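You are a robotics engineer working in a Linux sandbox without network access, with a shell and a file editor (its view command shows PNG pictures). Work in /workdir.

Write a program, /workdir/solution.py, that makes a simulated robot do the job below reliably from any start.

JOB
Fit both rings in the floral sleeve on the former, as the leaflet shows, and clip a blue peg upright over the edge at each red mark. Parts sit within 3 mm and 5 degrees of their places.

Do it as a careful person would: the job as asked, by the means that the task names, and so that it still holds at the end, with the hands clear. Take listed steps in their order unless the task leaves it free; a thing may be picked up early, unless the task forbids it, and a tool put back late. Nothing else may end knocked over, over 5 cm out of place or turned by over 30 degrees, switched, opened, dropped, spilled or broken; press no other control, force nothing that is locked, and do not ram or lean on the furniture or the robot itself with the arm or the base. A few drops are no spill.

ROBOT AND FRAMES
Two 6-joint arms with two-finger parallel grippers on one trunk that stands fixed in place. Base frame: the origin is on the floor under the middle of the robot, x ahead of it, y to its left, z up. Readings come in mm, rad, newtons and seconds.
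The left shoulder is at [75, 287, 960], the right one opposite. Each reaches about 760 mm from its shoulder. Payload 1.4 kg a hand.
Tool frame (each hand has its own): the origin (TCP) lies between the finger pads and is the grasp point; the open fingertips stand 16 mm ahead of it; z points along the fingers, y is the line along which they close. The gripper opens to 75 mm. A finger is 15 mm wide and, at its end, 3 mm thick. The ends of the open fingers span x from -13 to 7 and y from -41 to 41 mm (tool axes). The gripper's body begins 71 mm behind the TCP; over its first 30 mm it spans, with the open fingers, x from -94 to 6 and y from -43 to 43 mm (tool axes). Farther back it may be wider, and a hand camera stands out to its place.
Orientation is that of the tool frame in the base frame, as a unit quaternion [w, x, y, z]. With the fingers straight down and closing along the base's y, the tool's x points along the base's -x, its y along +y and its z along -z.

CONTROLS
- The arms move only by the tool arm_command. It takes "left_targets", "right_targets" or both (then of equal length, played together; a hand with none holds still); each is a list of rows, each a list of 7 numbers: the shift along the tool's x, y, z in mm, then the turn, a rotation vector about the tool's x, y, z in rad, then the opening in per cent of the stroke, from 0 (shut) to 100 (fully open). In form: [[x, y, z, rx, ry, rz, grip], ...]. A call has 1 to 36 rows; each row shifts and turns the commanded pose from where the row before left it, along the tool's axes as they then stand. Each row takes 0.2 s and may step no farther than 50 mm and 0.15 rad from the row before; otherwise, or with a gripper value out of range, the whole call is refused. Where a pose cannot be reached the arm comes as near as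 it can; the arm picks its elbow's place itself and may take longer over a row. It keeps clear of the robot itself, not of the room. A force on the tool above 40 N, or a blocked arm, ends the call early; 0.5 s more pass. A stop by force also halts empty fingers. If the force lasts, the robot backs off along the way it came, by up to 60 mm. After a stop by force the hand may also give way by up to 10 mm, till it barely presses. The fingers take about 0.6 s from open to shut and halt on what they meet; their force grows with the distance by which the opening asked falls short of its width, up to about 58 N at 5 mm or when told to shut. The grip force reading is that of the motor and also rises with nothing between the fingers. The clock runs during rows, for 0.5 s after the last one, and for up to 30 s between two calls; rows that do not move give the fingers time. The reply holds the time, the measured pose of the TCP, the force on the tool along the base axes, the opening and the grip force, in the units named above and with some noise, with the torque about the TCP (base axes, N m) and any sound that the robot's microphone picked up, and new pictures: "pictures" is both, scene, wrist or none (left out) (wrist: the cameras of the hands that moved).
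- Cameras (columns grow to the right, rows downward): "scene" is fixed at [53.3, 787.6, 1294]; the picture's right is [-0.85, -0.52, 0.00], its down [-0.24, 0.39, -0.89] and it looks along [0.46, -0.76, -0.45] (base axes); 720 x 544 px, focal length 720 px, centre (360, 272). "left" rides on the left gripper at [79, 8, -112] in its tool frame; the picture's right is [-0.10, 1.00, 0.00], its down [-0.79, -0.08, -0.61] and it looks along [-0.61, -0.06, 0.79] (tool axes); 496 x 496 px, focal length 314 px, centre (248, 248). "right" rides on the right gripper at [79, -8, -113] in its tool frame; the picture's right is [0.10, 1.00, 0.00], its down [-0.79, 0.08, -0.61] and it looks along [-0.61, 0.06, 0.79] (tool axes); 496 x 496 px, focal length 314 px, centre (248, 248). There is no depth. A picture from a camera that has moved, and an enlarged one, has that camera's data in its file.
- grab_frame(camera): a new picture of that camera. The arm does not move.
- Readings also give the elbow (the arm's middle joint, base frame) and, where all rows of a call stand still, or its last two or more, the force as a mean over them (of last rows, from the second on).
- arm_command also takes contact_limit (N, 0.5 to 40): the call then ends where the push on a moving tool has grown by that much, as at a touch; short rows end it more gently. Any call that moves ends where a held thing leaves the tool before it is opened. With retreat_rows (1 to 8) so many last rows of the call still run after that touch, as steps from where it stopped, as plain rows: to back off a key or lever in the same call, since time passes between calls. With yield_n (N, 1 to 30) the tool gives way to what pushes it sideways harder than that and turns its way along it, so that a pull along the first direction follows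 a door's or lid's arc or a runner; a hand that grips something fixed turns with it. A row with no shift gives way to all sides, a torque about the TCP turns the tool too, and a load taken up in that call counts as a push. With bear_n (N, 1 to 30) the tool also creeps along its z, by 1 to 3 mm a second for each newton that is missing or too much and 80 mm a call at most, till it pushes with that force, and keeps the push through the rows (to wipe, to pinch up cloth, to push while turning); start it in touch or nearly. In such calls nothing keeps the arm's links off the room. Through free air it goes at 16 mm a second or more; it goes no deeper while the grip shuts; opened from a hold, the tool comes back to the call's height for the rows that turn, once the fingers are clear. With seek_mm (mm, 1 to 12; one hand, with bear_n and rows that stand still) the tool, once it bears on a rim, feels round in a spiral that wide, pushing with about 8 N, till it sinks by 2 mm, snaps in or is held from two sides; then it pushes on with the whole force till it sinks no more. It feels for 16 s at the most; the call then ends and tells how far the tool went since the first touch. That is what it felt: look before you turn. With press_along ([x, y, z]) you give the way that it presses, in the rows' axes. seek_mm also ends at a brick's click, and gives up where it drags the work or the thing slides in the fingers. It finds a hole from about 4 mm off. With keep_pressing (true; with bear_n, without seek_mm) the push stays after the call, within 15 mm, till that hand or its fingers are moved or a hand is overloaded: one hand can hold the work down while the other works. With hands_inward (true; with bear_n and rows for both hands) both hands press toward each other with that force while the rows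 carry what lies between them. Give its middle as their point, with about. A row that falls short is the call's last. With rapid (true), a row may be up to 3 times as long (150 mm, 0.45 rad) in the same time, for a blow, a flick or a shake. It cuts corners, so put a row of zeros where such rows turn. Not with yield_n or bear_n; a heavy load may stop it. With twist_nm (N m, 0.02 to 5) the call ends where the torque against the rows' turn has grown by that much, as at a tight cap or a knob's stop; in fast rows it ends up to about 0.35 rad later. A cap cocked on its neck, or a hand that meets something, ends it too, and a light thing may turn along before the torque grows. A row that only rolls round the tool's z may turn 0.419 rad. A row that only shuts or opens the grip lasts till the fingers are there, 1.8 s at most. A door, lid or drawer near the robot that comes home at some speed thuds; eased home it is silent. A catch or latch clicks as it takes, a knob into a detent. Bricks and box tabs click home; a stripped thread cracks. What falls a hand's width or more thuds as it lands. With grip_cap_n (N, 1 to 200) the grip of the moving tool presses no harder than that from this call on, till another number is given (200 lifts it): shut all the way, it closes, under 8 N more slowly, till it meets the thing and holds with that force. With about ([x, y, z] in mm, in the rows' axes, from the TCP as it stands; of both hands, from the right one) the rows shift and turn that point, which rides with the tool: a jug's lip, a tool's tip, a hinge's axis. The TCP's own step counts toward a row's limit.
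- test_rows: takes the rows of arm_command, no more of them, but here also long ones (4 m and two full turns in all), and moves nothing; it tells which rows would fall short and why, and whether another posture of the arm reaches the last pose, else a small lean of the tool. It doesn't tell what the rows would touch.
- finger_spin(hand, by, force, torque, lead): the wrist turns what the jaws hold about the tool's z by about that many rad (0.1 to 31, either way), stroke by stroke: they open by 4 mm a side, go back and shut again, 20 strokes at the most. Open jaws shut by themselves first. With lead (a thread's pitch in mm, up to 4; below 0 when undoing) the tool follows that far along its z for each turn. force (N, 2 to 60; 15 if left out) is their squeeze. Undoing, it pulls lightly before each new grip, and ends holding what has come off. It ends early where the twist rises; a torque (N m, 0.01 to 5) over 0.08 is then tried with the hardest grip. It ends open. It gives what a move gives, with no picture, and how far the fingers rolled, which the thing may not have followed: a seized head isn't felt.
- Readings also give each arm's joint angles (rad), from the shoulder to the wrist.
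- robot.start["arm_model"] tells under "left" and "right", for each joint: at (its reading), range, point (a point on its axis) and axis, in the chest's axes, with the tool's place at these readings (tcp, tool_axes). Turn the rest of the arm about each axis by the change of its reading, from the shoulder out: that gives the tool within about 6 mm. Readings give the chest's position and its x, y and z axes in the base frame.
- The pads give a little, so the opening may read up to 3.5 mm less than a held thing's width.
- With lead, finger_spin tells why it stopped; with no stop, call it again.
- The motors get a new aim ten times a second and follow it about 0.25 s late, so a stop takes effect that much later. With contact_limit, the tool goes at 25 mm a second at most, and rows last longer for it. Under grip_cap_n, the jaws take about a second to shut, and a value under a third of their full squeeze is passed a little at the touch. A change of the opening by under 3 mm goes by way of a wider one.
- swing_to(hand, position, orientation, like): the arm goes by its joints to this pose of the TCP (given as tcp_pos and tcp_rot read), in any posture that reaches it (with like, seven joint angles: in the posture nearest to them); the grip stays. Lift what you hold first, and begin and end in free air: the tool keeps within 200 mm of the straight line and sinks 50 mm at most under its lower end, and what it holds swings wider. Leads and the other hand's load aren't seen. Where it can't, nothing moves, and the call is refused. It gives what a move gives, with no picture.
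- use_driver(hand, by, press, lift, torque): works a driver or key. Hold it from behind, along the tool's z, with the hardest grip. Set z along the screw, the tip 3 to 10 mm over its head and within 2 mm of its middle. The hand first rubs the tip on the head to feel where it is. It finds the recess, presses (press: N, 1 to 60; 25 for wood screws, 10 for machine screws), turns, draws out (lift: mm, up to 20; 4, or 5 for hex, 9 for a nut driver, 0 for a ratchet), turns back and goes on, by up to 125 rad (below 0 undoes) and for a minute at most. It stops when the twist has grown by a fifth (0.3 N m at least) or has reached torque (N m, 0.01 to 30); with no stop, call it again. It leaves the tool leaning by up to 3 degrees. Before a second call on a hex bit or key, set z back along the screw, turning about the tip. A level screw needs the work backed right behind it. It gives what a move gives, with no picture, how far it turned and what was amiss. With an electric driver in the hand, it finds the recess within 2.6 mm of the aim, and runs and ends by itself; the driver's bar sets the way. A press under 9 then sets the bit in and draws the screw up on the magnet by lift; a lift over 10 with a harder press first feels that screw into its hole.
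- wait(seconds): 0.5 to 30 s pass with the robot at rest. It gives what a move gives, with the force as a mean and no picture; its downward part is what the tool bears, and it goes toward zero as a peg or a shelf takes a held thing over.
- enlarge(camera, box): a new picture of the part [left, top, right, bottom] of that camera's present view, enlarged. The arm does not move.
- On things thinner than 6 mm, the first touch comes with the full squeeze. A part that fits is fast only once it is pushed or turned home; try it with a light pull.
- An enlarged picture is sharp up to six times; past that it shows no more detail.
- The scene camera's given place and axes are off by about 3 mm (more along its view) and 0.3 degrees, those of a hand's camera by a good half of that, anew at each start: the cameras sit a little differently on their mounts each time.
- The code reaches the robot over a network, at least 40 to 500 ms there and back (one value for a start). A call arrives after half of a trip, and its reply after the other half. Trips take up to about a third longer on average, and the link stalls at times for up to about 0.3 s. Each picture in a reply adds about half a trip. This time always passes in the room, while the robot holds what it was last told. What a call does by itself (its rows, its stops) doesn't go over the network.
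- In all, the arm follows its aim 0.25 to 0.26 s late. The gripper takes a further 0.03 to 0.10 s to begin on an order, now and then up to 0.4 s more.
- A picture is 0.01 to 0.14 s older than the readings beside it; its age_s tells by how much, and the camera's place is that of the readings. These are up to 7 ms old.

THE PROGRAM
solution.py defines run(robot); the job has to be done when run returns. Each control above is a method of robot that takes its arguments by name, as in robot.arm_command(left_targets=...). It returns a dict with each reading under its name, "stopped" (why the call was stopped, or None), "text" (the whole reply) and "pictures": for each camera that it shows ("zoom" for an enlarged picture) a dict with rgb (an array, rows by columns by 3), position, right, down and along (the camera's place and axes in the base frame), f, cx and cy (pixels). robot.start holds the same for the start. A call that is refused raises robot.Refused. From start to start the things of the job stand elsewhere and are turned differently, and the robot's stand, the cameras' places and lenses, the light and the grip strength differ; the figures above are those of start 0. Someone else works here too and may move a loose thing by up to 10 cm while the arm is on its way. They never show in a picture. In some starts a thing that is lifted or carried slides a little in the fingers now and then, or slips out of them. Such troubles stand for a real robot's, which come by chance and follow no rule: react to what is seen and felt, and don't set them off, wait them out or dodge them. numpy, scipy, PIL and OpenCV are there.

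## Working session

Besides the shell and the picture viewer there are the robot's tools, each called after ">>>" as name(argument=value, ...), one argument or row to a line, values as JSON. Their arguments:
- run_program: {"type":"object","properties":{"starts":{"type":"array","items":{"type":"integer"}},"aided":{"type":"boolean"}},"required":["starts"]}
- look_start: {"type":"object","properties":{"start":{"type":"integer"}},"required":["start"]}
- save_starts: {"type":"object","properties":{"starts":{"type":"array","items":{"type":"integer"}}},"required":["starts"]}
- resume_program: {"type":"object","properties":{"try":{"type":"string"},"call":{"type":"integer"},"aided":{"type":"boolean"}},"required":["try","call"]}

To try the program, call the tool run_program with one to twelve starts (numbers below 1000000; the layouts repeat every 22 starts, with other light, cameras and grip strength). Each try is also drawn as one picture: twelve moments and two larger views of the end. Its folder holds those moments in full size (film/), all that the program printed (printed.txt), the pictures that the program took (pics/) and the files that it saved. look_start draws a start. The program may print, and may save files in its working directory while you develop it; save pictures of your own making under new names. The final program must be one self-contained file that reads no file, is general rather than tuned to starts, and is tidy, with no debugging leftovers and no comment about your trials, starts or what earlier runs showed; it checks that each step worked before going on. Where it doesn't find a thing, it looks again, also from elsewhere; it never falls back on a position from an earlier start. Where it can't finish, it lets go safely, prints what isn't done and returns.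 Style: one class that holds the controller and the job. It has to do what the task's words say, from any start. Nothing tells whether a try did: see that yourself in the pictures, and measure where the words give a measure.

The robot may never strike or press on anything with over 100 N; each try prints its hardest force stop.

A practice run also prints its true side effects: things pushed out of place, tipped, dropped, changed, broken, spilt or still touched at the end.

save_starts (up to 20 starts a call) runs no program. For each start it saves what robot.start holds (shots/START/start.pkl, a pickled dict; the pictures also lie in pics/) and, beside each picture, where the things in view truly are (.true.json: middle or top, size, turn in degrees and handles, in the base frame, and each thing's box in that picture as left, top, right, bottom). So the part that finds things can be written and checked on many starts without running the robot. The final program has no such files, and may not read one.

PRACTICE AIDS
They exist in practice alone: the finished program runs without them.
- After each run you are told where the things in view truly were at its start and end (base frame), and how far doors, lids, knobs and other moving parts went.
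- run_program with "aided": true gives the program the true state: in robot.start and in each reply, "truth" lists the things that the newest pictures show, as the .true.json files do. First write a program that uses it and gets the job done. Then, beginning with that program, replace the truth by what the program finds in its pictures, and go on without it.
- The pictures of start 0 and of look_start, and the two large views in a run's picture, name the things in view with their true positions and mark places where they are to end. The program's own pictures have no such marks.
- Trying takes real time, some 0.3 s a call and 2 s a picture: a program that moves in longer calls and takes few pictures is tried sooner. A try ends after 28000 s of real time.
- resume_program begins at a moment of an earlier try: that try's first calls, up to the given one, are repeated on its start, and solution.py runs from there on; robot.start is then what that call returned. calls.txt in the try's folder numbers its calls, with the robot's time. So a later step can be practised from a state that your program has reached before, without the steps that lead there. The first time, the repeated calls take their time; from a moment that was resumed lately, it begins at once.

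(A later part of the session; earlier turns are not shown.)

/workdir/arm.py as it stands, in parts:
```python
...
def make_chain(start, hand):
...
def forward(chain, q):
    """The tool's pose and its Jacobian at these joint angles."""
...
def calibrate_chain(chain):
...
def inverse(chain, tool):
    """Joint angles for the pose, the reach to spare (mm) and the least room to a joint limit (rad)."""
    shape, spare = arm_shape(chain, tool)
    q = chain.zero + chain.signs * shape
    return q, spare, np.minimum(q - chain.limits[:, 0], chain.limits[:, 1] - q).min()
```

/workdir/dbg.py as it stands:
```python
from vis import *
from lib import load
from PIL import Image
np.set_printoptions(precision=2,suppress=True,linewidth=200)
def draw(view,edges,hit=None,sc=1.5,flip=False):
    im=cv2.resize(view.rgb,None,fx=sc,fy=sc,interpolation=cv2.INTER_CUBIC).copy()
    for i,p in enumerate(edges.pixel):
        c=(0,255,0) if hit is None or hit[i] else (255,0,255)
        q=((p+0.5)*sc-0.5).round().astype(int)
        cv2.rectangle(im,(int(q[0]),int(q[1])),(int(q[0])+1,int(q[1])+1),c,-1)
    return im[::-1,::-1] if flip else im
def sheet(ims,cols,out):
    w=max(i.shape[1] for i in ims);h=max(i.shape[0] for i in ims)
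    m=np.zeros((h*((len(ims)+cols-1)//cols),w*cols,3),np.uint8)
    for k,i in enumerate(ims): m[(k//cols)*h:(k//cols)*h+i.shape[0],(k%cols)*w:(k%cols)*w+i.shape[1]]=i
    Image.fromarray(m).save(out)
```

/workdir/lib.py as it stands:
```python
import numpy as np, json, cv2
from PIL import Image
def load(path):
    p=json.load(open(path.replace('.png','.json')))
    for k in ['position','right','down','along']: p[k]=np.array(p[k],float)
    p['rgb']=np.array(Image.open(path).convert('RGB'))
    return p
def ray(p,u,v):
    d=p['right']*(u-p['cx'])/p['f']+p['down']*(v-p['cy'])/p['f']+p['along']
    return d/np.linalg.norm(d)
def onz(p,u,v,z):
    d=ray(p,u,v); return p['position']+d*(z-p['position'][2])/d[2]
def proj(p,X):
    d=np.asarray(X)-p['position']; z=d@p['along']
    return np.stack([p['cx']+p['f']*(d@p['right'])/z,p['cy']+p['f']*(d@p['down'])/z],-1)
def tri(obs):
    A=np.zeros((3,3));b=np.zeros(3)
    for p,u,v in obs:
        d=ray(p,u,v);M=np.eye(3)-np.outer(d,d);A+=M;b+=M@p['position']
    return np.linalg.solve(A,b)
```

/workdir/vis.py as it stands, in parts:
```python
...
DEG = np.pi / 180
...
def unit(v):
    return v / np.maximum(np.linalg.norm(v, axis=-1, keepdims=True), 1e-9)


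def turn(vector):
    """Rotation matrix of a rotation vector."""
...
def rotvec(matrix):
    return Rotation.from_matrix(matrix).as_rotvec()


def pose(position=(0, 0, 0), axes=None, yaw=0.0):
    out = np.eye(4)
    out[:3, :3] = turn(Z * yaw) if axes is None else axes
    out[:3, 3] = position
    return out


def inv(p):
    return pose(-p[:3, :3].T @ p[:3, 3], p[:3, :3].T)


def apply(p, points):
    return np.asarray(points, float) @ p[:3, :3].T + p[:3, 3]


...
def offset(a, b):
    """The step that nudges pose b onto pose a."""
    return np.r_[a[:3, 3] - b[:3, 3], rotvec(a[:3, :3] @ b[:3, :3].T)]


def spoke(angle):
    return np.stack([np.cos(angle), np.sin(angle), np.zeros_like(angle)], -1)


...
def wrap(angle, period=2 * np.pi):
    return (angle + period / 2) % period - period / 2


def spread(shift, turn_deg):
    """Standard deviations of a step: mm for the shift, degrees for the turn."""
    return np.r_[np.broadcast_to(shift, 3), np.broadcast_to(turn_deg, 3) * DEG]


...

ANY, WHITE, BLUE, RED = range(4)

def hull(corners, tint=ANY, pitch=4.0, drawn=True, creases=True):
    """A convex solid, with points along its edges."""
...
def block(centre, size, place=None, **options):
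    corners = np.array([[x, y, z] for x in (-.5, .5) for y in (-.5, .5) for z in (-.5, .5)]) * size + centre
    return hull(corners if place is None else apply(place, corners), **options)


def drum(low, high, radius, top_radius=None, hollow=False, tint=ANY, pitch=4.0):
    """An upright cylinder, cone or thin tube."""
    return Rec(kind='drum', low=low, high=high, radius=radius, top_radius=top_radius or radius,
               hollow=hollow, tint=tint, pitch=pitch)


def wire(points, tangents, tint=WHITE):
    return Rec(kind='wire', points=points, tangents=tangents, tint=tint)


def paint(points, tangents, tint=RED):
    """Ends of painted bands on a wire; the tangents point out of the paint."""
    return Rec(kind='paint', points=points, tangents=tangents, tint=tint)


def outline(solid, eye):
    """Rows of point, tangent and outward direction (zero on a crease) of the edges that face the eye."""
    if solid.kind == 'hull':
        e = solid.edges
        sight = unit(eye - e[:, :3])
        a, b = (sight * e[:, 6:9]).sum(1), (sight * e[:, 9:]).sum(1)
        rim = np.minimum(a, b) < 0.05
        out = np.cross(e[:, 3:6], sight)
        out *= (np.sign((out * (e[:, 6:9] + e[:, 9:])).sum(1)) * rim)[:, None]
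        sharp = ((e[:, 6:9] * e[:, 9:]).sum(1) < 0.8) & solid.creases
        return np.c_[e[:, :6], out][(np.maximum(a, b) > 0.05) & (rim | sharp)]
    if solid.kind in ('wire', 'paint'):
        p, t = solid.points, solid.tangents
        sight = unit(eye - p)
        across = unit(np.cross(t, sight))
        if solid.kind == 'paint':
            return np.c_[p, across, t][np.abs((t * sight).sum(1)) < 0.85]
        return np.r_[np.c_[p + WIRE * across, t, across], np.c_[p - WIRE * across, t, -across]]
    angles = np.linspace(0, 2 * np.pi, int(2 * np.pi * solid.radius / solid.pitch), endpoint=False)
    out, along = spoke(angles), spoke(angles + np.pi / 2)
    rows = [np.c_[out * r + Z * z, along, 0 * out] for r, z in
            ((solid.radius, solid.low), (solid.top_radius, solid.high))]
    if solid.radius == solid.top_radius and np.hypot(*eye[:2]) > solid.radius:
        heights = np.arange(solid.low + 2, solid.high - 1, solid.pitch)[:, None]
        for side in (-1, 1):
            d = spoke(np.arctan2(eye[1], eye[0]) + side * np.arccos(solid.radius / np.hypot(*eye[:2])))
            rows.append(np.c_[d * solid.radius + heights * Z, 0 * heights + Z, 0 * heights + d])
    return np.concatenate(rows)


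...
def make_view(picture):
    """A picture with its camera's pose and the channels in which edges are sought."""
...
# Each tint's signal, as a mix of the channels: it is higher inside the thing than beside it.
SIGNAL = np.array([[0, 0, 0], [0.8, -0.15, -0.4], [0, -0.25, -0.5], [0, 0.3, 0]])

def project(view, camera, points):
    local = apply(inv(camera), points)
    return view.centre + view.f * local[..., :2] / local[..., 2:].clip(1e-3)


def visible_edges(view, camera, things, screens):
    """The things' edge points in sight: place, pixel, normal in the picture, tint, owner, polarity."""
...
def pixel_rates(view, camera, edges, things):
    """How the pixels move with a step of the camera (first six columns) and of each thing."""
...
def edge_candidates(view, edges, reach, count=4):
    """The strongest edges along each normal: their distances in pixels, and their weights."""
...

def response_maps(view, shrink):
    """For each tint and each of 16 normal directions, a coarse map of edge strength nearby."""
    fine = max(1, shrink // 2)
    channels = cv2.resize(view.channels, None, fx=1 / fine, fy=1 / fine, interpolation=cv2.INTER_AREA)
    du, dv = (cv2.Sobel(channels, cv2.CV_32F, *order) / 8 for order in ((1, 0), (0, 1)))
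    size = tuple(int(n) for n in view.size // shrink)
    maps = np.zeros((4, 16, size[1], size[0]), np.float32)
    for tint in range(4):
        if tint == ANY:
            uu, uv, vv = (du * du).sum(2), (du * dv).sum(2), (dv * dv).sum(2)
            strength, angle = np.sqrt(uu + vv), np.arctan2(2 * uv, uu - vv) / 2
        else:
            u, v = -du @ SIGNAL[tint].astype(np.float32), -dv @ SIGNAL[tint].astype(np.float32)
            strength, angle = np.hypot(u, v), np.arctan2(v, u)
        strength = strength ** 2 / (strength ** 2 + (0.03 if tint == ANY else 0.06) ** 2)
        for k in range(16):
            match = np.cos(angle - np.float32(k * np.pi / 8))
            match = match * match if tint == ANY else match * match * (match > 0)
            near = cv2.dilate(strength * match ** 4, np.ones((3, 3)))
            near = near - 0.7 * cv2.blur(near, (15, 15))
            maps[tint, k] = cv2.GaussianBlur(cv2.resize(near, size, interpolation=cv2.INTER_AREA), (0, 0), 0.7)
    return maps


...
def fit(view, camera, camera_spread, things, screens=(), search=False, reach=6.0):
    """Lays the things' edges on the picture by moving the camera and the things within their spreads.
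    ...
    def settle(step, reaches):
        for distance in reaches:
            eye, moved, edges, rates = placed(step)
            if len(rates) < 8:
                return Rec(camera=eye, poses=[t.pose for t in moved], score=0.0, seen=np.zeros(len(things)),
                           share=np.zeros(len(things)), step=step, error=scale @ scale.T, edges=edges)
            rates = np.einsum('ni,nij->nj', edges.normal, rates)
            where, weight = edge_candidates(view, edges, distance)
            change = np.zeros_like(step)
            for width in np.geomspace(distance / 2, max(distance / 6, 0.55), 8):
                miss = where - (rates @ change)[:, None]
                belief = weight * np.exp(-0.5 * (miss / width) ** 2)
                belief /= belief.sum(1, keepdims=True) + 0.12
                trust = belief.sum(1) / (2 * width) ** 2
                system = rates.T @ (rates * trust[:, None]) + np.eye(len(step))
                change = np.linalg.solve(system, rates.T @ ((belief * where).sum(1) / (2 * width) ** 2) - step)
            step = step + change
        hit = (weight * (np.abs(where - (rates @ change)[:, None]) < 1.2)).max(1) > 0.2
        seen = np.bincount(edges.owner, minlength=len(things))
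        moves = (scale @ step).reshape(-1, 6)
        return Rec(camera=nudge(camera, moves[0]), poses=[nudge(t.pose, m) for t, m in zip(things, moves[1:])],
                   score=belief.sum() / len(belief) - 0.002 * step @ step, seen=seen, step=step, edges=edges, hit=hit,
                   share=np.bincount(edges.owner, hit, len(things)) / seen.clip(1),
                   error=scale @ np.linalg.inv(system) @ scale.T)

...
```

View /workdir/m0.png

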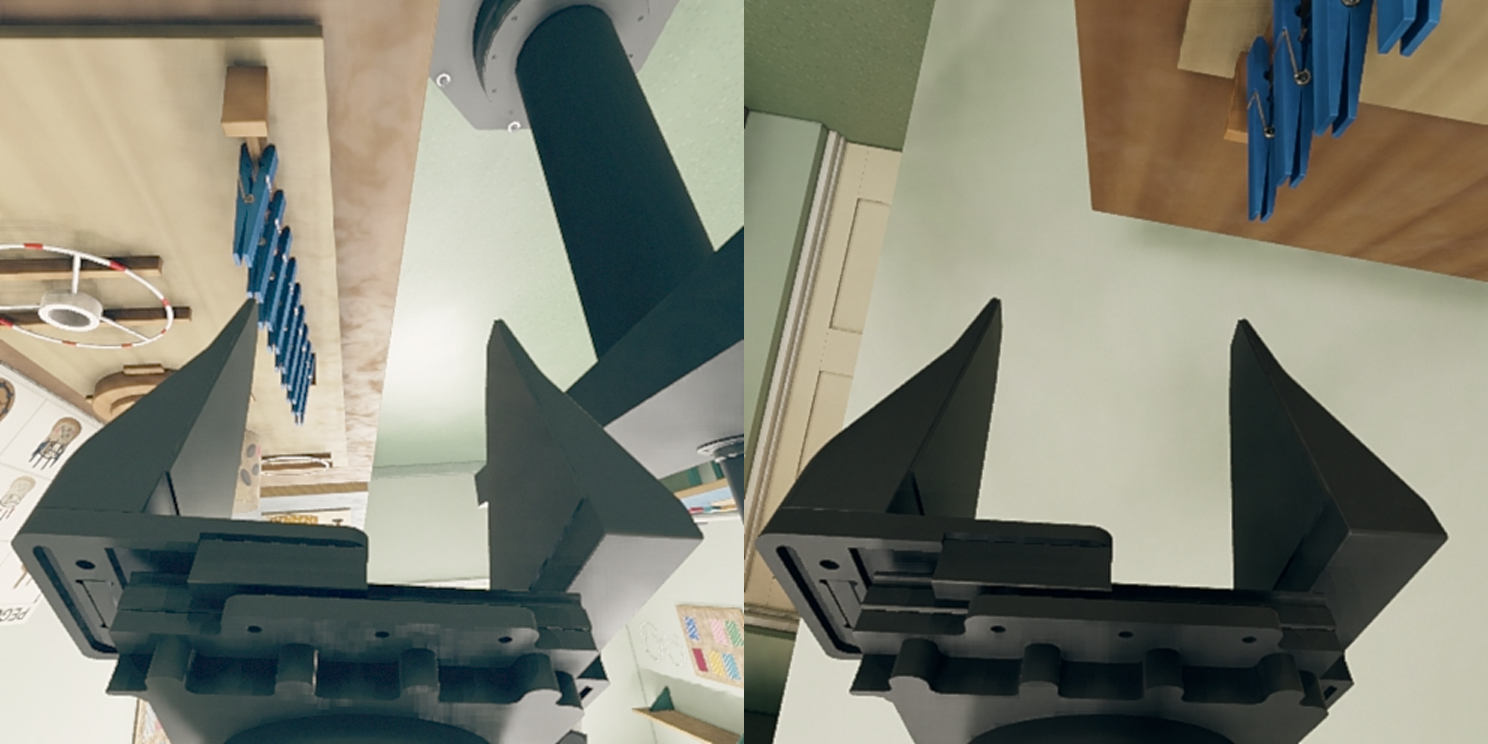

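```bash
cd /workdir; cat > kit.py <<'E'
from arm import *

# ---------------------------------------------------------------- the kit
# The board's frame lies on its top face, in the middle of the former's nest. Lengths are in mm.

RING = 71.5                      # radius of both rings, to the middle of the wire
SLEEVE, SLEEVE_HEIGHT = 75.0, 110.0
LEDGE, STEP_TOP, POST_TOP = 20.0, 30.0, 135.0
RIM = LEDGE + SLEEVE_HEIGHT
HUB, HUB_TOP = 20.0, 12.5
MARKS = (20 + 40 * np.arange(9)) * DEG
PLAIN_REST, SPOKED_REST = np.array([-105, 345, 15.5]), np.array([-5, -240, 15.5])
PEG_SLOTS = [np.array([-175.0, -136.0 - 31 * k, 57.0]) for k in range(9)]
PEG_JAW, PEG_HANDLE, PEG_ON_RAIL = 40.0, 33.0, 9.7 * DEG


def board_solids():
    solids = [block([-55, 0, -6], [320, 860, 12], pitch=10), block([-178, -260, 16], [6, 300, 32], pitch=8)]
    solids += [block([94, 0, 3], [10, 39.6, 6], pose(yaw=k * np.pi / 2)) for k in range(4)]
    for side in (-1, 1):
        solids += [block([x, y + 35 * side, 6.8], [159.6, 7.8, 13.6], pitch=6) for x, y, _ in (PLAIN_REST, SPOKED_REST)]
        solids.append(block([-177.8, -260 + 154 * side, 20], [19.6, 7.6, 40], pitch=3))
    return solids


def former_solids(posts=True):
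    solids = [drum(0, LEDGE, 88), drum(LEDGE, STEP_TOP, 69, 66)]
    for k in range(3 * posts):
        place = pose(yaw=k * 120 * DEG)
        solids.append(block([42, 0, 76.5], [9.7, 17.7, 93], place))
        for side in (-1, 1):
            horn = [(0, 123), (0, 126.5), (7.8, POST_TOP), (8.85, POST_TOP), (8.85, 123)]
            solids.append(hull(apply(place, [[x, side * y, z] for y, z in horn for x in (37.15, 46.85)]), pitch=3))
    return solids


def ring_solids(spoked):
    """A ring about the middle of its wire; the spoked one has a hub and red marks."""
    angles = np.arange(0, 360, 2.5) * DEG
    if not spoked:
        return [wire(RING * spoke(angles), spoke(angles + np.pi / 2))]
    angles = angles[np.abs(wrap(angles - MARKS[0], 40 * DEG)) > 5.5 * DEG]
    solids = [wire(RING * spoke(angles), spoke(angles + np.pi / 2)), drum(-1.5, HUB_TOP, HUB, pitch=3)]
    for side in (-1, 1):
        solids.append(paint(RING * spoke(MARKS + side * 4.3 * DEG), side * spoke(MARKS + np.pi / 2)))
    radii = np.arange(23, 69, 3.0)[:, None]
    solids += [wire(radii * way, 0 * radii + way) for way in spoke(np.arange(3) * 120 * DEG)]
    return solids


def sleeve_solids():
    """The sleeve about the middle of its lower edge."""
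    return [drum(0, SLEEVE_HEIGHT, SLEEVE - 0.2, hollow=True, pitch=3)]


def peg_solids(gape, pitch=3.0):
    """A peg about its pivot: z up along the line between its halves, x across them."""
    half = [(0, -PEG_JAW), (3.5, -PEG_JAW), (6, 6 - PEG_JAW), (6, PEG_HANDLE), (3.7, PEG_HANDLE), (0, 0)]
    corners = np.array([[x, y, z] for x, z in half for y in (-4.5, 4.5)]) @ turn(Y * -gape / 2).T
    return [hull(corners * [side, 1, 1], BLUE, pitch, creases=False) for side in (-1, 1)]


def racked_peg(slot):
    return pose(PEG_SLOTS[slot], turn(Y * PEG_ON_RAIL / 2))


def gripper_solids(width):
    """What the hand hides from its camera, in the tool's frame."""
    solids = [hull([[x, y, z] for x, z in ((9, -60), (9, -125), (-95, -125), (-95, -60)) for y in (-75, 75)], drawn=False)]
    for side in (-1, 1):
        finger = [(3, -1, 18), (-8, -1, 18), (3, 4, 18), (-8, 4, 18), (8, -1, -60), (-62, -1, -60), (8, 33, -60), (-62, 25, -60)]
        solids.append(hull([[x, side * (width / 2 + y), z] for x, y, z in finger], drawn=False))
    return solids


def thing(solids, place, shift=0.0, turn_deg=0.0):
    return Rec(solids=solids, pose=place, spread=spread(shift, turn_deg))
E
cat > sv.py <<'E'
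from dbg import *
from kit import *
import pickle,glob,sys,time
run=sys.argv[1]; s=int(run.split('start')[1])
am,O,log=pickle.load(open(f'runs/{run}/log.pkl','rb'))
st=pickle.load(open(f'shots/{s}/start.pkl','rb'))
files=[f for f in sorted(glob.glob(f'runs/{run}/pics/*t.png')) if '/000_' not in f]
L=[l for l in log if l[3]]
W=[thing(board_solids(),np.eye(4)),thing(former_solids(),np.eye(4)),thing(ring_solids(0),pose(PLAIN_REST)),thing(ring_solids(1),pose(SPOKED_REST)),thing(sleeve_solids(),pose([0,190,0]))]+[thing(peg_solids(PEG_ON_RAIL,5),racked_peg(k)) for k in range(9)]
out=[];ims=[]
for f,(h,cmd,r,_) in zip(files,L):
    v=make_view(load(f)); q=r[h+'_tcp_rot']; T=pose(r[h+'_tcp_pos'],Rotation.from_quat([*q[1:],q[0]]).as_matrix())
    M=inv(T)@v.pose; cam=pose(-O)@v.pose; t0=time.time()
    res=fit(v,cam,spread(8,3),W,[Rec(solids=gripper_solids(r[h+'_grip_width']),pose=inv(M),rides=True)],search=True)
    Tt=pose(O)@res.camera@inv(M); e=offset(Tt,T); E=inv(T)@Tt
    print(f[-13:-4],T[:3,3],'base',e[:3].round(1),(e[3:]/DEG).round(1),'tool',E[:3,3].round(1),(rotvec(E[:3,:3])/DEG).round(1),f'sc{res.score:.2f} n{res.seen.sum()} sd{np.sqrt(np.diag(res.error)[:3].sum()):.2f} t{time.time()-t0:.1f}')
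    out.append((h,cmd,r,T,Tt,res.score,res.error[:6,:6],M)); ims.append(draw(v,res.edges,res.hit,1,True))
pickle.dump(out,open(f'runs/{run}/fits.pkl','wb'))
sheet([ims[i] for i in (0,3,4,7,8,13,14,17,19)],3,'m0.png')
E
python3 sv.py 006_start0 | sed 's/  */ /g'
```

```text
/003_left [432.5 191. 925.2] base [-0.1 1.1 1.4] [-2.1 1.1 5. ] tool [ 0.6 0.9 -1.4] [ 2.4 -0.1 -5. ] sc0.72 n1011 sd0.71 t3.5
/006_left [432.9 188.4 918.4] base [2.5 0.2 1.4] [-2.2 0.2 4.7] tool [-1.4 -2.1 -1.4] [ 1. 2.1 -4.6] sc0.75 n470 sd0.83 t2.9
/009_left [434.4 369.1 899.4] base [ 0. -2.9 0.9] [-3.3 -0.2 4.2] tool [-0.2 -2.9 -0.9] [ 2.6 -0.2 -4.7] sc0.77 n855 sd0.65 t2.6
/011_left [516.4 449.9 837.9] base [-1.7 -2.5 0.4] [-4.9 -0.5 2.2] tool [ 1. -2.5 -1.4] [ 2.3 -0.5 -4.9] sc0.79 n477 sd0.46 t3.2
/012_left [483.3 384.9 828. ] base [-3.4 3.6 -3.5] [-4.8 0.2 2.1] tool [ 3.6 -4.9 0.1] [ 0.2 -2. -4.8] sc0.78 n616 sd0.38 t3.5
/014_left [383.8 241.9 976.9] base [-1.7 -0.2 0.7] [-3.2 1. 4.1] tool [ 1.3 -0.8 -1. ] [ 2.2 -0.2 -4.8] sc0.74 n1783 sd0.57 t3.4
/016_left [471.9 163.5 953.8] base [-2.6 3.7 -0.5] [-3.4 1.6 3.1] tool [ 3.8 1.9 -1.6] [ 1.7 -0.3 -4.6] sc0.72 n1727 sd0.41 t3.3
/017_left [515.5 122.2 958.1] base [-3. 5.1 -0.6] [-3.5 2.2 2.1] tool [ 4.1 3. -3.2] [ 1.4 0.2 -4.4] sc0.73 n1333 sd0.43 t3.5
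/019_left [573.2 82.9 954. ] base [-2.1 6.2 -1.9] [-3.5 2.5 1.3] tool [ 4.4 4.3 -2.9] [ 1.4 0.4 -4.2] sc0.75 n811 sd0.37 t3.1
/020_left [573.2 3.4 941.4] base [-2.9 8.7 -2.4] [-2.6 3.5 0.8] tool [ 5.8 3.5 -6.6] [ 1.2 0.3 -4.2] sc0.76 n623 sd0.36 t2.6
/021_left [495. 100. 847.6] base [-2. 9. -5.2] [-3.2 2.4 2.4] tool [ 7.3 -7.6 0.4] [ 0.9 -1.5 -4.3] sc0.72 n822 sd0.34 t3.2
/023_left [532.1 289.8 923.6] base [-2.6 -0. -0.8] [-4.4 0.7 1.9] tool [ 2.4 -0.5 -1.2] [ 1.9 -0.1 -4.4] sc0.71 n790 sd0.44 t3.2
/025_left [483.8 162.8 973.3] base [-0.7 4.2 3. ] [-3.6 1.6 2.9] tool [-2. 2.2 -4.3] [ 1.6 0.8 -4.6] sc0.76 n1421 sd0.48 t3.4
/026_left [703.5 40.9 907. ] base [ 2.5 9.5 -9. ] [-1.9 3.5 1. ] tool [9. 9.8 0.7] [-0.5 2.6 -3.2] sc0.65 n63 sd0.35 t1.8
034_right [ 333.3 -258.8 951. ] base [-2.4 -6.9 0.7] [-3.4 4.1 1.7] tool [ 2.2 -6.9 -1.1] [ 3.1 4.1 -2.2] sc0.71 n1296 sd0.64 t3.5
035_right [ 432.1 -210.5 953.6] base [-1. -7.9 -4. ] [-4.3 4.1 1.2] tool [ 2.6 -7.9 3.1] [ 3.4 4.1 -2.8] sc0.68 n1754 sd0.36 t3.8
037_right [ 534.8 -219. 907.8] base [ -1.7 -4.1 -12.6] [-4. 4.1 0.4] tool [10.7 -3.8 7.1] [ 2. 4.7 -2.6] sc0.74 n983 sd0.37 t3.1
038_right [514.6 -40.6 953.5] base [ 1.6 -11.8 -14. ] [-5.4 2.7 0.4] tool [ 11.7 -11.7 8. ] [ 2.7 4.4 -3.2] sc0.72 n1127 sd0.49 t4.3
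040_right [578. 42.4 953.4] base [ 5.6 -14.5 -18.9] [-5.6 2.5 -0.5] tool [ 18.2 -14.4 7.7] [ 2. 5.6 -1.8] sc0.68 n802 sd0.41 t3.5
041_right [604.9 -43.4 943.3] base [ -0.4 -7.3 -16.2] [-5.4 3.3 0.4] tool [13.5 -6.8 9.2] [ 2.8 3.8 -4.3] sc0.69 n378 sd0.49 t2.5
043_right [488.3 1.6 943.9] base [ 3.9 -17.5 -13.7] [-5.9 2.1 0.1] tool [ 14.8 -15.7 6.8] [ 2.5 5.4 -2.1] sc0.70 n1438 sd0.47 t3.5
044_right [434.7 -50.8 914.5] base [ 3.1 -8.7 -13.1] [-4.8 2.3 1. ] tool [15.2 -4.6 2.4] [-1.7 5. 0.9] sc0.65 n909 sd0.42 t2.7
048_right [ 411.1 -298.7 906.7] base [1.4 1. 7.3] [-2.9 3.8 2.9] tool [-4.4 1. -5.9] [ 0.5 -3.4 -4.4] sc0.53 n173 sd1.85 t2.1
049_right [ 413.7 -269.2 934.1] base [ 0.3 -3.5 4.7] [-3. 4.2 2.4] tool [-0.5 -3.6 -4.6] [ 3.5 3.9 -2.4] sc0.63 n952 sd0.68 t3.0
053_right [ 404.1 -410.4 924. ] base [3. 4.1 0.8] [-1. 4. 2.7] tool [-4.3 -2.5 1.3] [-4.6 1.5 -0.4] sc0.60 n1504 sd0.54 t3.6
```

View /workdir/m0.png

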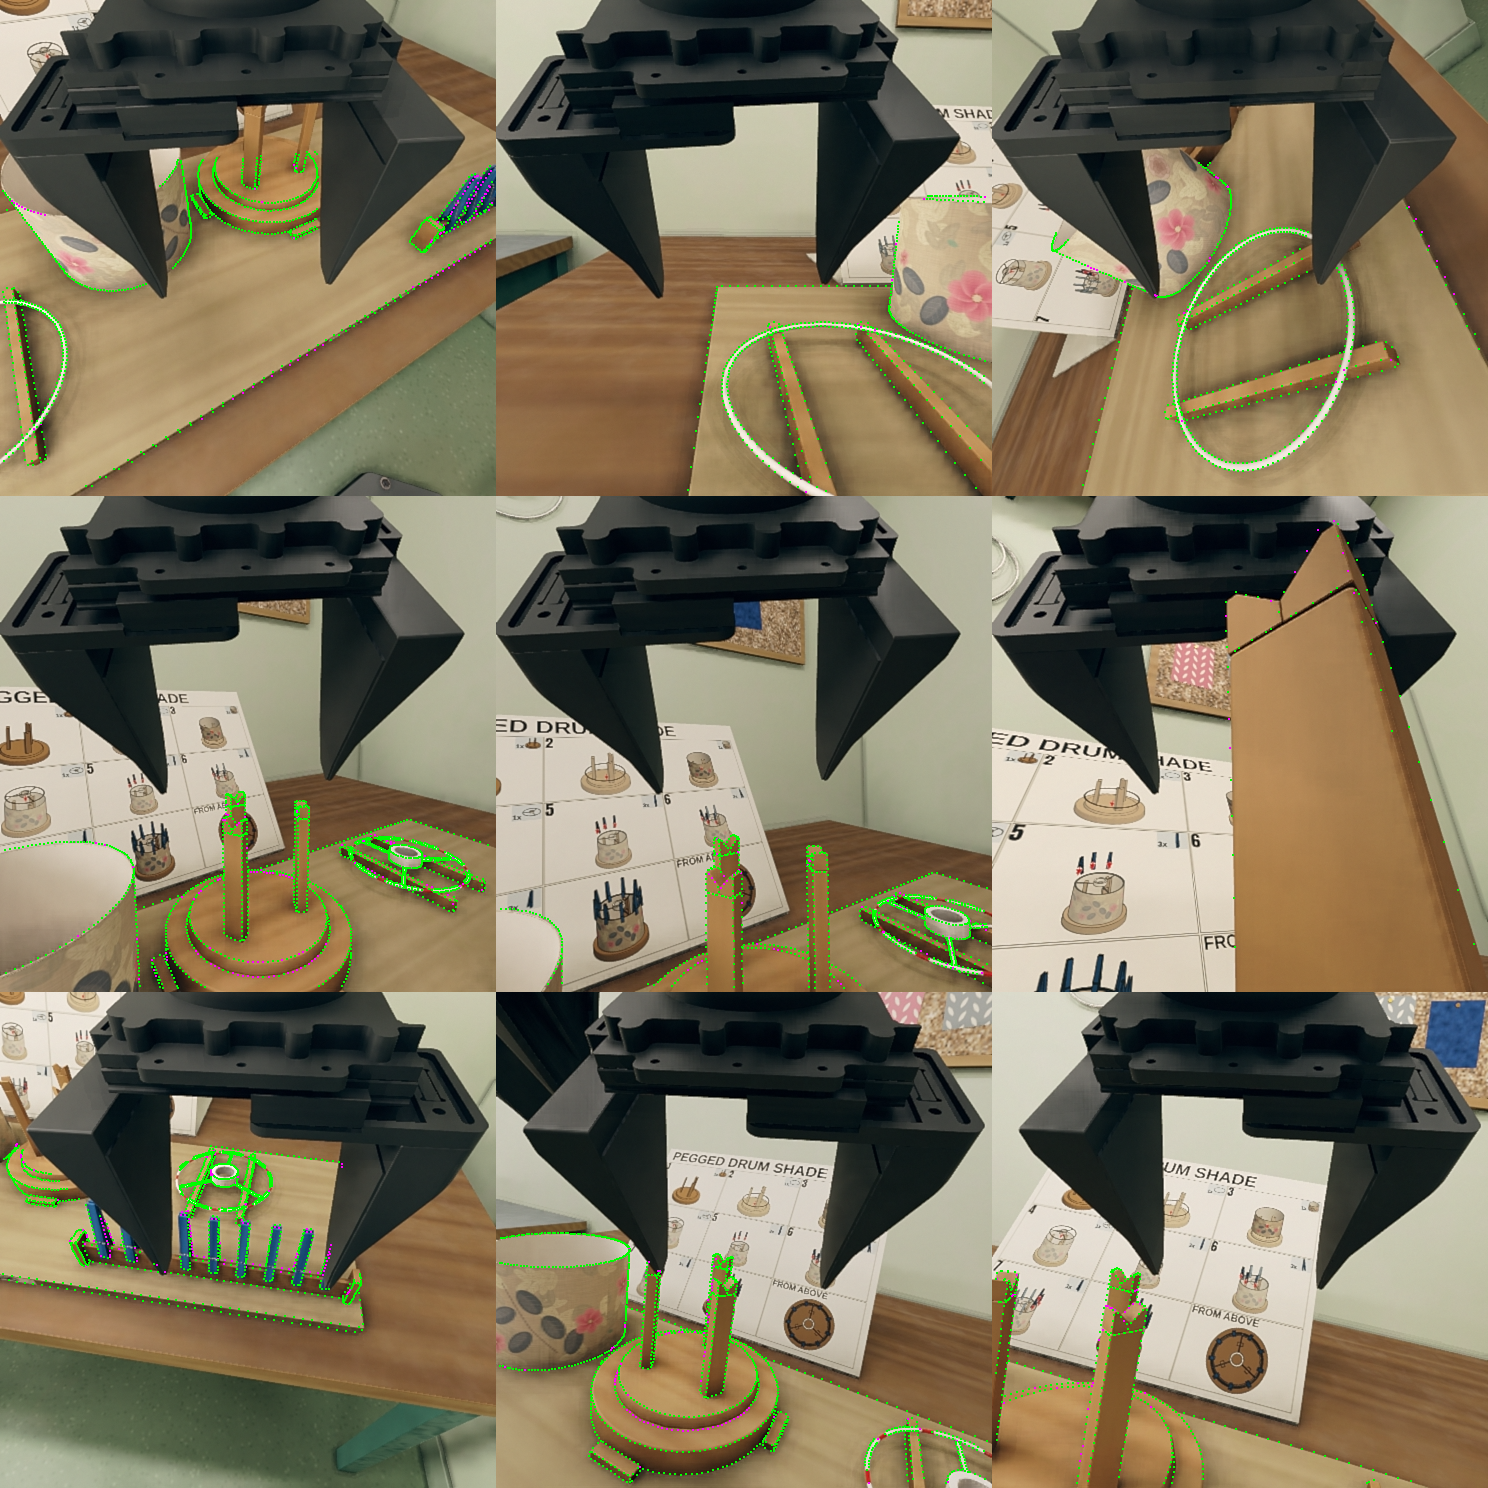

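```bash
cd /workdir; cat > em.py <<'E'
from dbg import *
from kit import *
import pickle,sys
run=sys.argv[1]; s=int(run.split('start')[1])
st=pickle.load(open(f'shots/{s}/start.pkl','rb')); F=pickle.load(open(f'runs/{run}/fits.pkl','rb'))
def skew(v): return np.cross(np.eye(3),v)
for h in('left','right'):
    k=calibrate_chain(make_chain(st,h)); rows=[]
    for hh,cmd,r,T,Tt,sc,err,M in F:
        if hh!=h: continue
        q=inverse(k,T)[0]; _,J=forward(k,q); qc=inverse(k,cmd)[0]
        B=np.eye(6);B[:3,3:]=-skew(T[:3,3]-k.points[0]); To=np.zeros((6,6));To[:3,:3]=T[:3,:3];To[3:,3:]=T[:3,:3]
        com=apply(T,[-44,0,-120]); tau=np.array([np.cross(J[3:,i],com-T[:3,3])[2]+J[2,i] for i in range(6)])/500
        rows.append((offset(Tt,T),J,B,To,tau,np.tanh((qc-q)/0.004),q))
    for name,use in [('joints',[0]),('j+tool',[0,2]),('j+base+tool',[0,1,2]),('j+tool+sag',[0,2,3]),('j+tool+sag+play',[0,2,3,4]),('j+tool+gain',[0,2,5]),('all',[0,1,2,3,4,5])]:
        A=[];b=[];W=1/spread(0.6,0.15)
        for e,J,B,To,tau,sg,q in rows:
            blocks_=[J*3*DEG,B*spread(5,1),To*spread(5,2),J*tau*1*DEG,J*sg*0.3*DEG,J*(q-k.at)*1*DEG]
            A.append(np.hstack([blocks_[i] for i in use])*W[:,None]);b.append(e*W)
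        A=np.vstack(A);b=np.concatenate(b);x=np.linalg.solve(A.T@A+np.eye(A.shape[1]),A.T@b);res=(b-A@x).reshape(-1,6)/W
        print(h,name,'rms',np.sqrt((res**2).mean(0))/spread(1,1))
        sc=[[3]*6,[5,5,5,1,1,1],[5,5,5,2,2,2],[1]*6,[.3]*6,[1]*6]
        if name in('joints','j+tool+sag','all'): print('     ',*[x[6*n:6*n+6]*sc[i] for n,i in enumerate(use)])
E
python3 em.py 006_start0 | sed 's/  */ /g'
```

```text
left joints rms [1.68 1.9 1.87 0.44 0.57 0.41]
 [-1.51 0.05 0.04 0.52 -2.56 3.31]
left j+tool rms [1.55 1.73 1.04 0.44 0.57 0.4 ]
left j+base+tool rms [1.11 0.93 1.25 0.34 0.56 0.44]
left j+tool+sag rms [1.21 1.73 0.81 0.37 0.35 0.38]
 [-1.68 -1.7 -0.28 0.33 -2.62 2.35] [-1.14 -1.97 1.03 -0.03 -0.18 -0.8 ] [ 0. -1.71 -0.85 -3.25 1.24 -0. ]
left j+tool+sag+play rms [0.92 0.71 0.67 0.32 0.35 0.32]
left j+tool+gain rms [1.16 1.08 0.92 0.29 0.32 0.32]
left all rms [0.85 0.57 0.64 0.17 0.3 0.33]
 [-1.23 -0.9 0.19 0.18 -2.46 2.31] [ 3.92 -0.35 -2.43 -0.21 -0.75 0.14] [-1.5 -2.07 0.39 -0.11 -0.27 -0.77] [ 0. -0.6 -1.33 0.01 0.05 0. ] [-0.29 -0.04 -0.08 -0.09 0.07 0.01] [ 0.38 0.43 -0.58 -0.69 1.13 -0.09]
right joints rms [3.67 5.31 2.16 0.41 0.61 0.36]
 [ 0.13 3.47 -4.58 5.72 2.47 -2.24]
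right j+tool rms [3.04 4.99 2.44 0.31 0.41 0.31]
right j+base+tool rms [1. 2.03 0.95 0.14 0.2 0.28]
right j+tool+sag rms [2.76 5. 1.66 0.29 0.27 0.3 ]
 [ 0.36 4.19 -6.26 4.61 2.64 -1.63] [-2.23 -2.7 -2.94 -0.2 0.34 -0.39] [ 0. 1.05 -4.59 -0.43 -0.11 0. ]
right j+tool+sag+play rms [2.39 4.91 1.52 0.29 0.29 0.29]
right j+tool+gain rms [1.49 2.24 2.19 0.35 0.36 0.62]
right all rms [0.7 1.35 0.64 0.13 0.15 0.23]
 [ 1.41 0.46 1.15 3.14 2.31 -0.95] [18.77 -0.33 -0.71 -0.44 -1.19 0.16] [ 1.12 -1.66 -4.87 -0.18 0.43 -0.22] [ 0. -1.07 0.47 -0.58 0.27 0. ] [-0.22 -0.01 -0.02 -0.06 -0.02 0. ] [-0.62 -0.52 -0.13 -0.12 -0.3 -0.1 ]
```

```bash
cd /workdir; cat > fing.py <<'E'
from dbg import *
from kit import *
import pickle
d='runs/006_start0/pics/'
st=pickle.load(open('shots/0/start.pkl','rb'))
def mount(st,h):
    v=make_view(st['pictures'][h]); q=st[h+'_tcp_rot']; T=pose(st[h+'_tcp_pos'],Rotation.from_quat([*q[1:],q[0]]).as_matrix()); return inv(T)@v.pose,v
for s in (0,1,2):
  for h in('left','right'):
    M,_=mount(pickle.load(open(f'shots/{s}/start.pkl','rb')),h); print(h,M[:3,3],(M[:3,:3].T*1000).round().ravel())
M,v=mount(st,'right')
def on(u,vv,ax,val):
    r=M[:3,:3]@[((u-744)/1.5-248)/v.f,(vv/1.5-248)/v.f,1]; return M[:3,3]+r*(val-M[ax,3])/r[ax]
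print('pad R');[print(on(u,w,1,37.3)) for u,w in[(1238,322),(1231,345),(1230,400),(1232,500),(1233,585),(1243,323),(1280,395),(1350,533)]]
print('pad L');[print(on(u,w,1,-37.3)) for u,w in[(999,300),(1001,322),(995,400),(977,515),(996,302),(960,375),(885,512)]]
print('outer R');[print(on(u,w,0,x)) for u,w,x in[(1247,320,3),(1283,380,4),(1425,505,6),(1447,538,6)]]
print('outer L');[print(on(u,w,0,x)) for u,w,x in[(992,298,3),(955,348,4),(815,455,6),(775,510,6)]]
E
python3 fing.py
```

```text
left [  80.08    8.18 -112.05] [ -98.  995.   -0. -786.  -78. -613. -610.  -60.  790.]
right [  78.56   -5.75 -111.59] [  98.  995.   -2. -787.   76. -612. -609.   61.  790.]
left [  78.74    7.46 -112.15] [ -97.  995.    1. -786.  -76. -613. -610.  -60.  790.]
right [  80.27   -8.65 -111.59] [  98.  995.   -1. -787.   77. -613. -609.   61.  790.]
left [  78.81    6.86 -112.31] [ -98.  995.    1. -788.  -77. -611. -608.  -60.  791.]
right [  80.48   -8.13 -111.75] [  97.  995.    1. -788.   78. -611. -608.   58.  791.]
pad R
[ 9.34 37.3   6.67]
[ 1.06 37.3   6.75]
[-10.16  37.3   -5.9 ]
[-26.57  37.3  -29.6 ]
[-39.52  37.3  -47.26]
[11.57 37.3   2.55]
[ 14.4   37.3  -32.17]
[ 17.19  37.3  -68.7 ]
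pad L
[ -3.32 -37.3   29.54]
[-12.71 -37.3   30.57]
[-34.52 -37.3   13.65]
[-53.51 -37.3  -20.52]
[ -1.51 -37.3   24.97]
[  2.46 -37.3  -18.96]
[  9.06 -37.3  -64.09]
outer R
[ 3.   44.59 19.26]
[  4.    46.97 -12.78]
[  6.    63.85 -53.35]
[  6.    64.14 -60.77]
outer L
[  3.   -37.21  19.52]
[  4.   -40.77  -9.84]
[  6.   -56.05 -50.39]
[  6.   -56.54 -62.82]
```

```bash
cd /workdir; cat > fing2.py <<'E'
from dbg import *
from kit import *
import pickle
def mount(st,h):
    v=make_view(st['pictures'][h]); q=st[h+'_tcp_rot']; T=pose(st[h+'_tcp_pos'],Rotation.from_quat([*q[1:],q[0]]).as_matrix()); return inv(T)@v.pose,v
for h in('left','right'):
  Ms=[]
  for s in range(20):
    st=pickle.load(open(f'shots/{s}/start.pkl','rb'));M,v=mount(st,h);Ms.append(M)
    dark=v.rgb.max(2)<62
    n,lab=cv2.connectedComponents(dark.astype(np.uint8)); o=[]
    for u0,u1 in((140,200),(300,360)):
        m=dark[185:240,u0:u1]; ys,xs=np.nonzero(m); y=ys.min(); o+=[xs[ys<y+3].mean()+u0,y+185]
    if s<10: print(h,s,M[:3,3],st[h+'_grip_width'],np.round(o,1))
  P=np.array([m[:3,3] for m in Ms]);print(P.mean(0),P.std(0),Rotation.from_matrix([m[:3,:3] for m in Ms]).mean().as_matrix().T)
E
python3 fing2.py
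```

```text
left 0 [  80.08    8.18 -112.05] 74.6 [166.  212.  333.1 198. ]
left 1 [  78.74    7.46 -112.15] 75.1 [158.4 212.  328.1 198. ]
left 2 [  78.81    6.86 -112.31] 75.1 [158.4 185.  336.3 198. ]
left 3 [  78.95    6.59 -112.  ] 75.0 [165.1 215.  333.4 201. ]
left 4 [  78.95    6.8  -112.15] 75.0 [162.7 214.  330.1 199. ]
left 5 [  78.83    6.46 -112.15] 74.7 [179.6 210.  334.3 194. ]
left 6 [  79.61    6.76 -112.32] 75.0 [165.2 212.  331.1 197. ]
left 7 [  77.85    7.43 -112.46] 75.3 [181.5 206.  332.7 198. ]
left 8 [  79.43    7.08 -112.34] 75.0 [169.5 185.  326.5 185. ]
left 9 [  79.41    6.67 -112.73] 74.9 [148.4 187.  329.  186. ]
[  78.86    7.6  -112.23] [0.59 0.87 0.17] [[-0.1   1.    0.  ]
 [-0.79 -0.08 -0.61]
 [-0.61 -0.06  0.79]]
right 0 [  78.56   -5.75 -111.59] 75.1 [166.4 199.  300.  201. ]
right 1 [  80.27   -8.65 -111.59] 75.3 [156.5 198.  343.7 185. ]
right 2 [  80.48   -8.13 -111.75] 75.0 [185.6 185.  315.1 185. ]
right 3 [  80.8    -7.55 -111.37] 75.0 [171.2 187.  321.  185. ]
right 4 [  80.45   -7.24 -111.65] 74.9 [160.3 199.  318.4 185. ]
right 5 [  80.36   -8.32 -111.56] 75.0 [167.5 185.  310.8 185. ]
right 6 [  80.33   -7.24 -111.46] 75.1 [170.8 185.  329.5 185. ]
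right 7 [  78.55   -9.76 -111.26] 75.3 [157.8 195.  307.  197. ]
right 8 [  79.97   -7.01 -111.75] 75.0 [169.  185.  317.6 185. ]
right 9 [  80.39   -7.5  -111.52] 75.0 [162.3 185.  329.3 185. ]
[  79.11   -7.83 -111.53] [1.35 1.11 0.2 ] [[ 0.1   1.    0.  ]
 [-0.79  0.08 -0.61]
 [-0.61  0.06  0.79]]
```

```bash
cd /workdir; cat > fing3.py <<'E'
from dbg import *
from kit import *
import pickle
d='runs/006_start0/pics/'
F=pickle.load(open('runs/006_start0/fits.pkl','rb')); O=np.array([634,40,752.])
W=[thing(board_solids(),np.eye(4)),thing(former_solids(),np.eye(4)),thing(ring_solids(0),pose(PLAIN_REST)),thing(ring_solids(1),pose(SPOKED_REST)),thing(sleeve_solids(),pose([0,190,0]))]
v=make_view(load('shots/0/pics/000_scene.png')); r=fit(v,pose(-O)@v.pose,spread(4,.3),W,search=True); C=pose(O)@r.camera
ims=[]
for f,k,w in(('005_zoom.png',0,74.8),('008_zoom.png',1,15)):
    z=make_view(load(d+f)); T=F[k][4]; cam=inv(T)@C
    # rectify on the pad plane of the far finger: 6 px per mm, x from -70 to 30, z from -70 to 25
    xs,zs=np.meshgrid(np.arange(-70,30,1/6),np.arange(-70,25,1/6))
    y=-w/2 if k==0 else w/2+2
    px=project(z,cam,np.stack([xs,0*xs+y,zs],-1)).astype(np.float32)
    im=cv2.remap((255*(z.rgb/255.)**0.5).astype(np.uint8),px,None,cv2.INTER_CUBIC)
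    for x in range(-70,30,10): im[::3,(x+70)*6]=(255,0,0) if x==0 else (255,255,0)
    for q in range(-70,25,10): im[(q+70)*6,::3]=(255,0,0) if q==0 else (255,255,0)
    ims.append(im)
sheet(ims,2,'m0.png')
E
python3 fing3.py
```

```text
(no output)
```

View /workdir/m0.png

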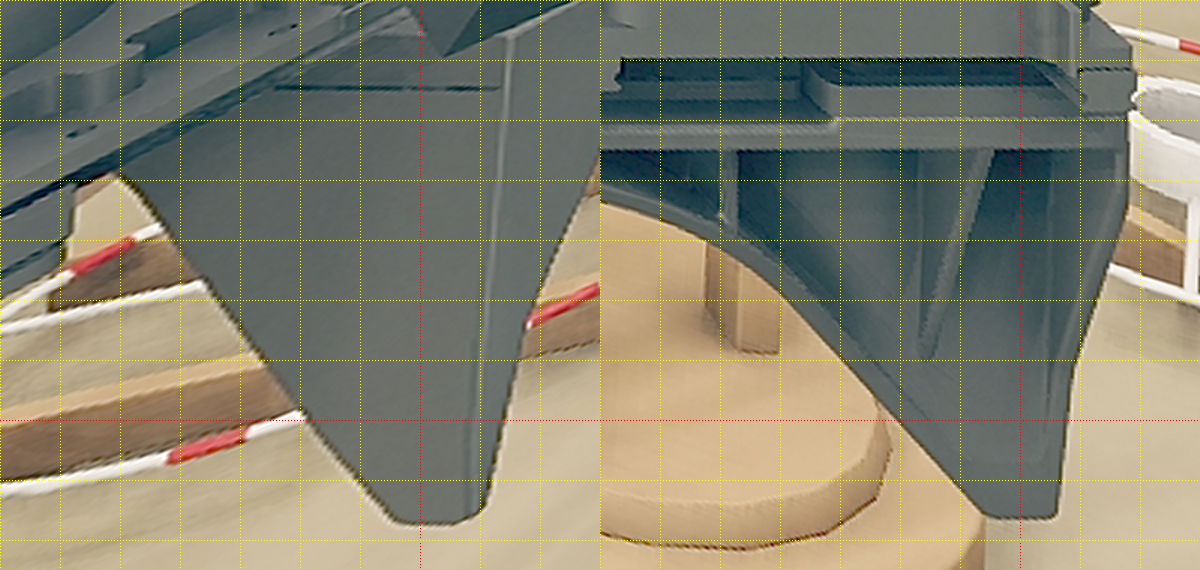

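```bash
cd /workdir; python3 - <<'E'
import re
s=open('vis.py').read()
s=s.replace("ANY, WHITE, BLUE, RED = range(4)","ANY, WHITE, BLUE, RED, DARK = range(5)")
s=s.replace("[0, 0.3, 0]])","[0, 0.3, 0], [-0.6, 0, 0]])")
s=s.replace("maps = np.zeros((4, 16,","maps = np.zeros((5, 16,").replace("def response_maps(view, shrink):","def response_maps(view, shrink, tints):").replace("    for tint in range(4):\n","    for tint in tints:\n").replace("response_maps(view, shrink)\n","response_maps(view, shrink, set(edges.tint))\n")
s=s.replace('''def outline(solid, eye):
    """Rows of point, tangent and outward direction (zero on a crease) of the edges that face the eye."""
''','''def contour(start, end, outward, tint, pitch=1.5):
    """A straight piece of outline that is always seen from the same side."""
    start, end = np.asarray(start, float), np.asarray(end, float)
    share = np.linspace(0.1, 0.9, int(np.linalg.norm(end - start) / pitch) + 1)[:, None]
    return Rec(kind='contour', tint=tint,
               edges=np.c_[start + share * (end - start), 0 * share + unit(end - start), 0 * share + outward])


def outline(solid, eye):
    """Rows of point, tangent and outward direction (zero on a crease) of the edges that face the eye."""
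    if solid.kind == 'contour':
        return solid.edges
''')
open('vis.py','w').write(s)
E
cat > fing4.py <<'E'
from dbg import *
from kit import *
import pickle
def MOUNT(h):
    s=1 if h=='left' else -1
    ax=Rotation.from_matrix(np.array([[-.098*s,.995,0],[-.787,-.077*s,-.612],[-.609,-.06*s,.79]]).T).as_matrix()
    return pose([79,8*s,-112],ax)
g=np.array([0,0,0,2.5,6,6,22,0.,0,0])
def fingers(w,g):
    out=[]
    for s in(-1,1):
        P=lambda x,y,z:[x,s*(w/2+y),z]
        out+=[contour(P(-7,g[0],15),P(-20,g[1],0),[0,-s,0],DARK),contour(P(-20,g[1],0),P(-45,g[2],-34),[0,-s,0],DARK),
              contour(P(6,g[3],15),P(8,g[4],-6),[0,s,0],DARK),contour(P(9,g[5],-12),P(13,g[6],-45),[0,s,0],DARK),
              contour(P(6,g[7],16+g[8]),P(-6,g[9],16+g[8]),[0,-s,1],DARK)]
    return out
V=[]
for s in range(20):
    st=pickle.load(open(f'shots/{s}/start.pkl','rb'))
    for h in('left','right'): V.append((h,make_view(st['pictures'][h])))
cams=[MOUNT(h) for h,v in V]
for it in range(8):
    n=len(g)+3*len(V);H=np.diag(np.r_[[0.02]*len(g),[1/1.5**2]*(3*len(V))]);b=np.zeros(n);ims=[]
    for i,(h,v) in enumerate(V):
        b[len(g)+3*i:][:3]=-(cams[i]-MOUNT(h))[:3,3]/1.5**2
        T=[thing(fingers(75,g),np.eye(4))];e=visible_edges(v,cams[i],T,[]);w,wt=edge_candidates(v,e,12 if it<3 else 4)
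        sig=[6,4,3,2,1.2,.8,.6,.6][it];bel=wt**3*np.exp(-.5*(w/sig)**2);bel/=bel.sum(1,keepdims=True)+0.05
        J=np.zeros((len(w),n));J[:,len(g)+3*i:len(g)+3*i+3]=np.einsum('ni,nij->nj',e.normal,pixel_rates(v,cams[i],e,[]))[:,:3]
        for k in range(len(g)):
            e2=visible_edges(v,cams[i],[thing(fingers(75,g+0.001*np.eye(len(g))[k]),np.eye(4))],[])
            if len(e2.pixel)==len(w): J[:,k]=((e2.pixel-e.pixel)*e.normal).sum(1)/0.001
        H+=J.T@(J*bel.sum(1)[:,None]);b+=J.T@(bel*w).sum(1); ims.append(draw(v,e,bel.sum(1)>.5,3)[540:1150,100:1400])
    x=np.linalg.solve(H,b);g=g+x[:len(g)]
    for i in range(len(V)): cams[i][:3,3]+=x[len(g)+3*i:][:3]
print(g);E=np.array([(c-MOUNT(h))[:3,3] for c,(h,v) in zip(cams,V)]);print(E[::2].mean(0),E[1::2].mean(0),E.std(0),E[:6])
sheet(ims[1:2],1,'m0.png')
E
python3 fing4.py
```

```text
[ 0.6   0.85  1.75  5.08  7.13  7.67 16.99 -0.18  0.53  0.41]
[ 2.91 -0.43  1.53] [2.7  0.28 1.63] [1.57 1.34 1.39] [[ 3.13 -0.83  0.83]
 [ 3.84 -1.15 -0.18]
 [ 2.07  1.87  1.96]
 [ 2.96  3.03  1.74]
 [ 2.15 -1.91  2.54]
 [ 3.67  0.75  0.75]]
```

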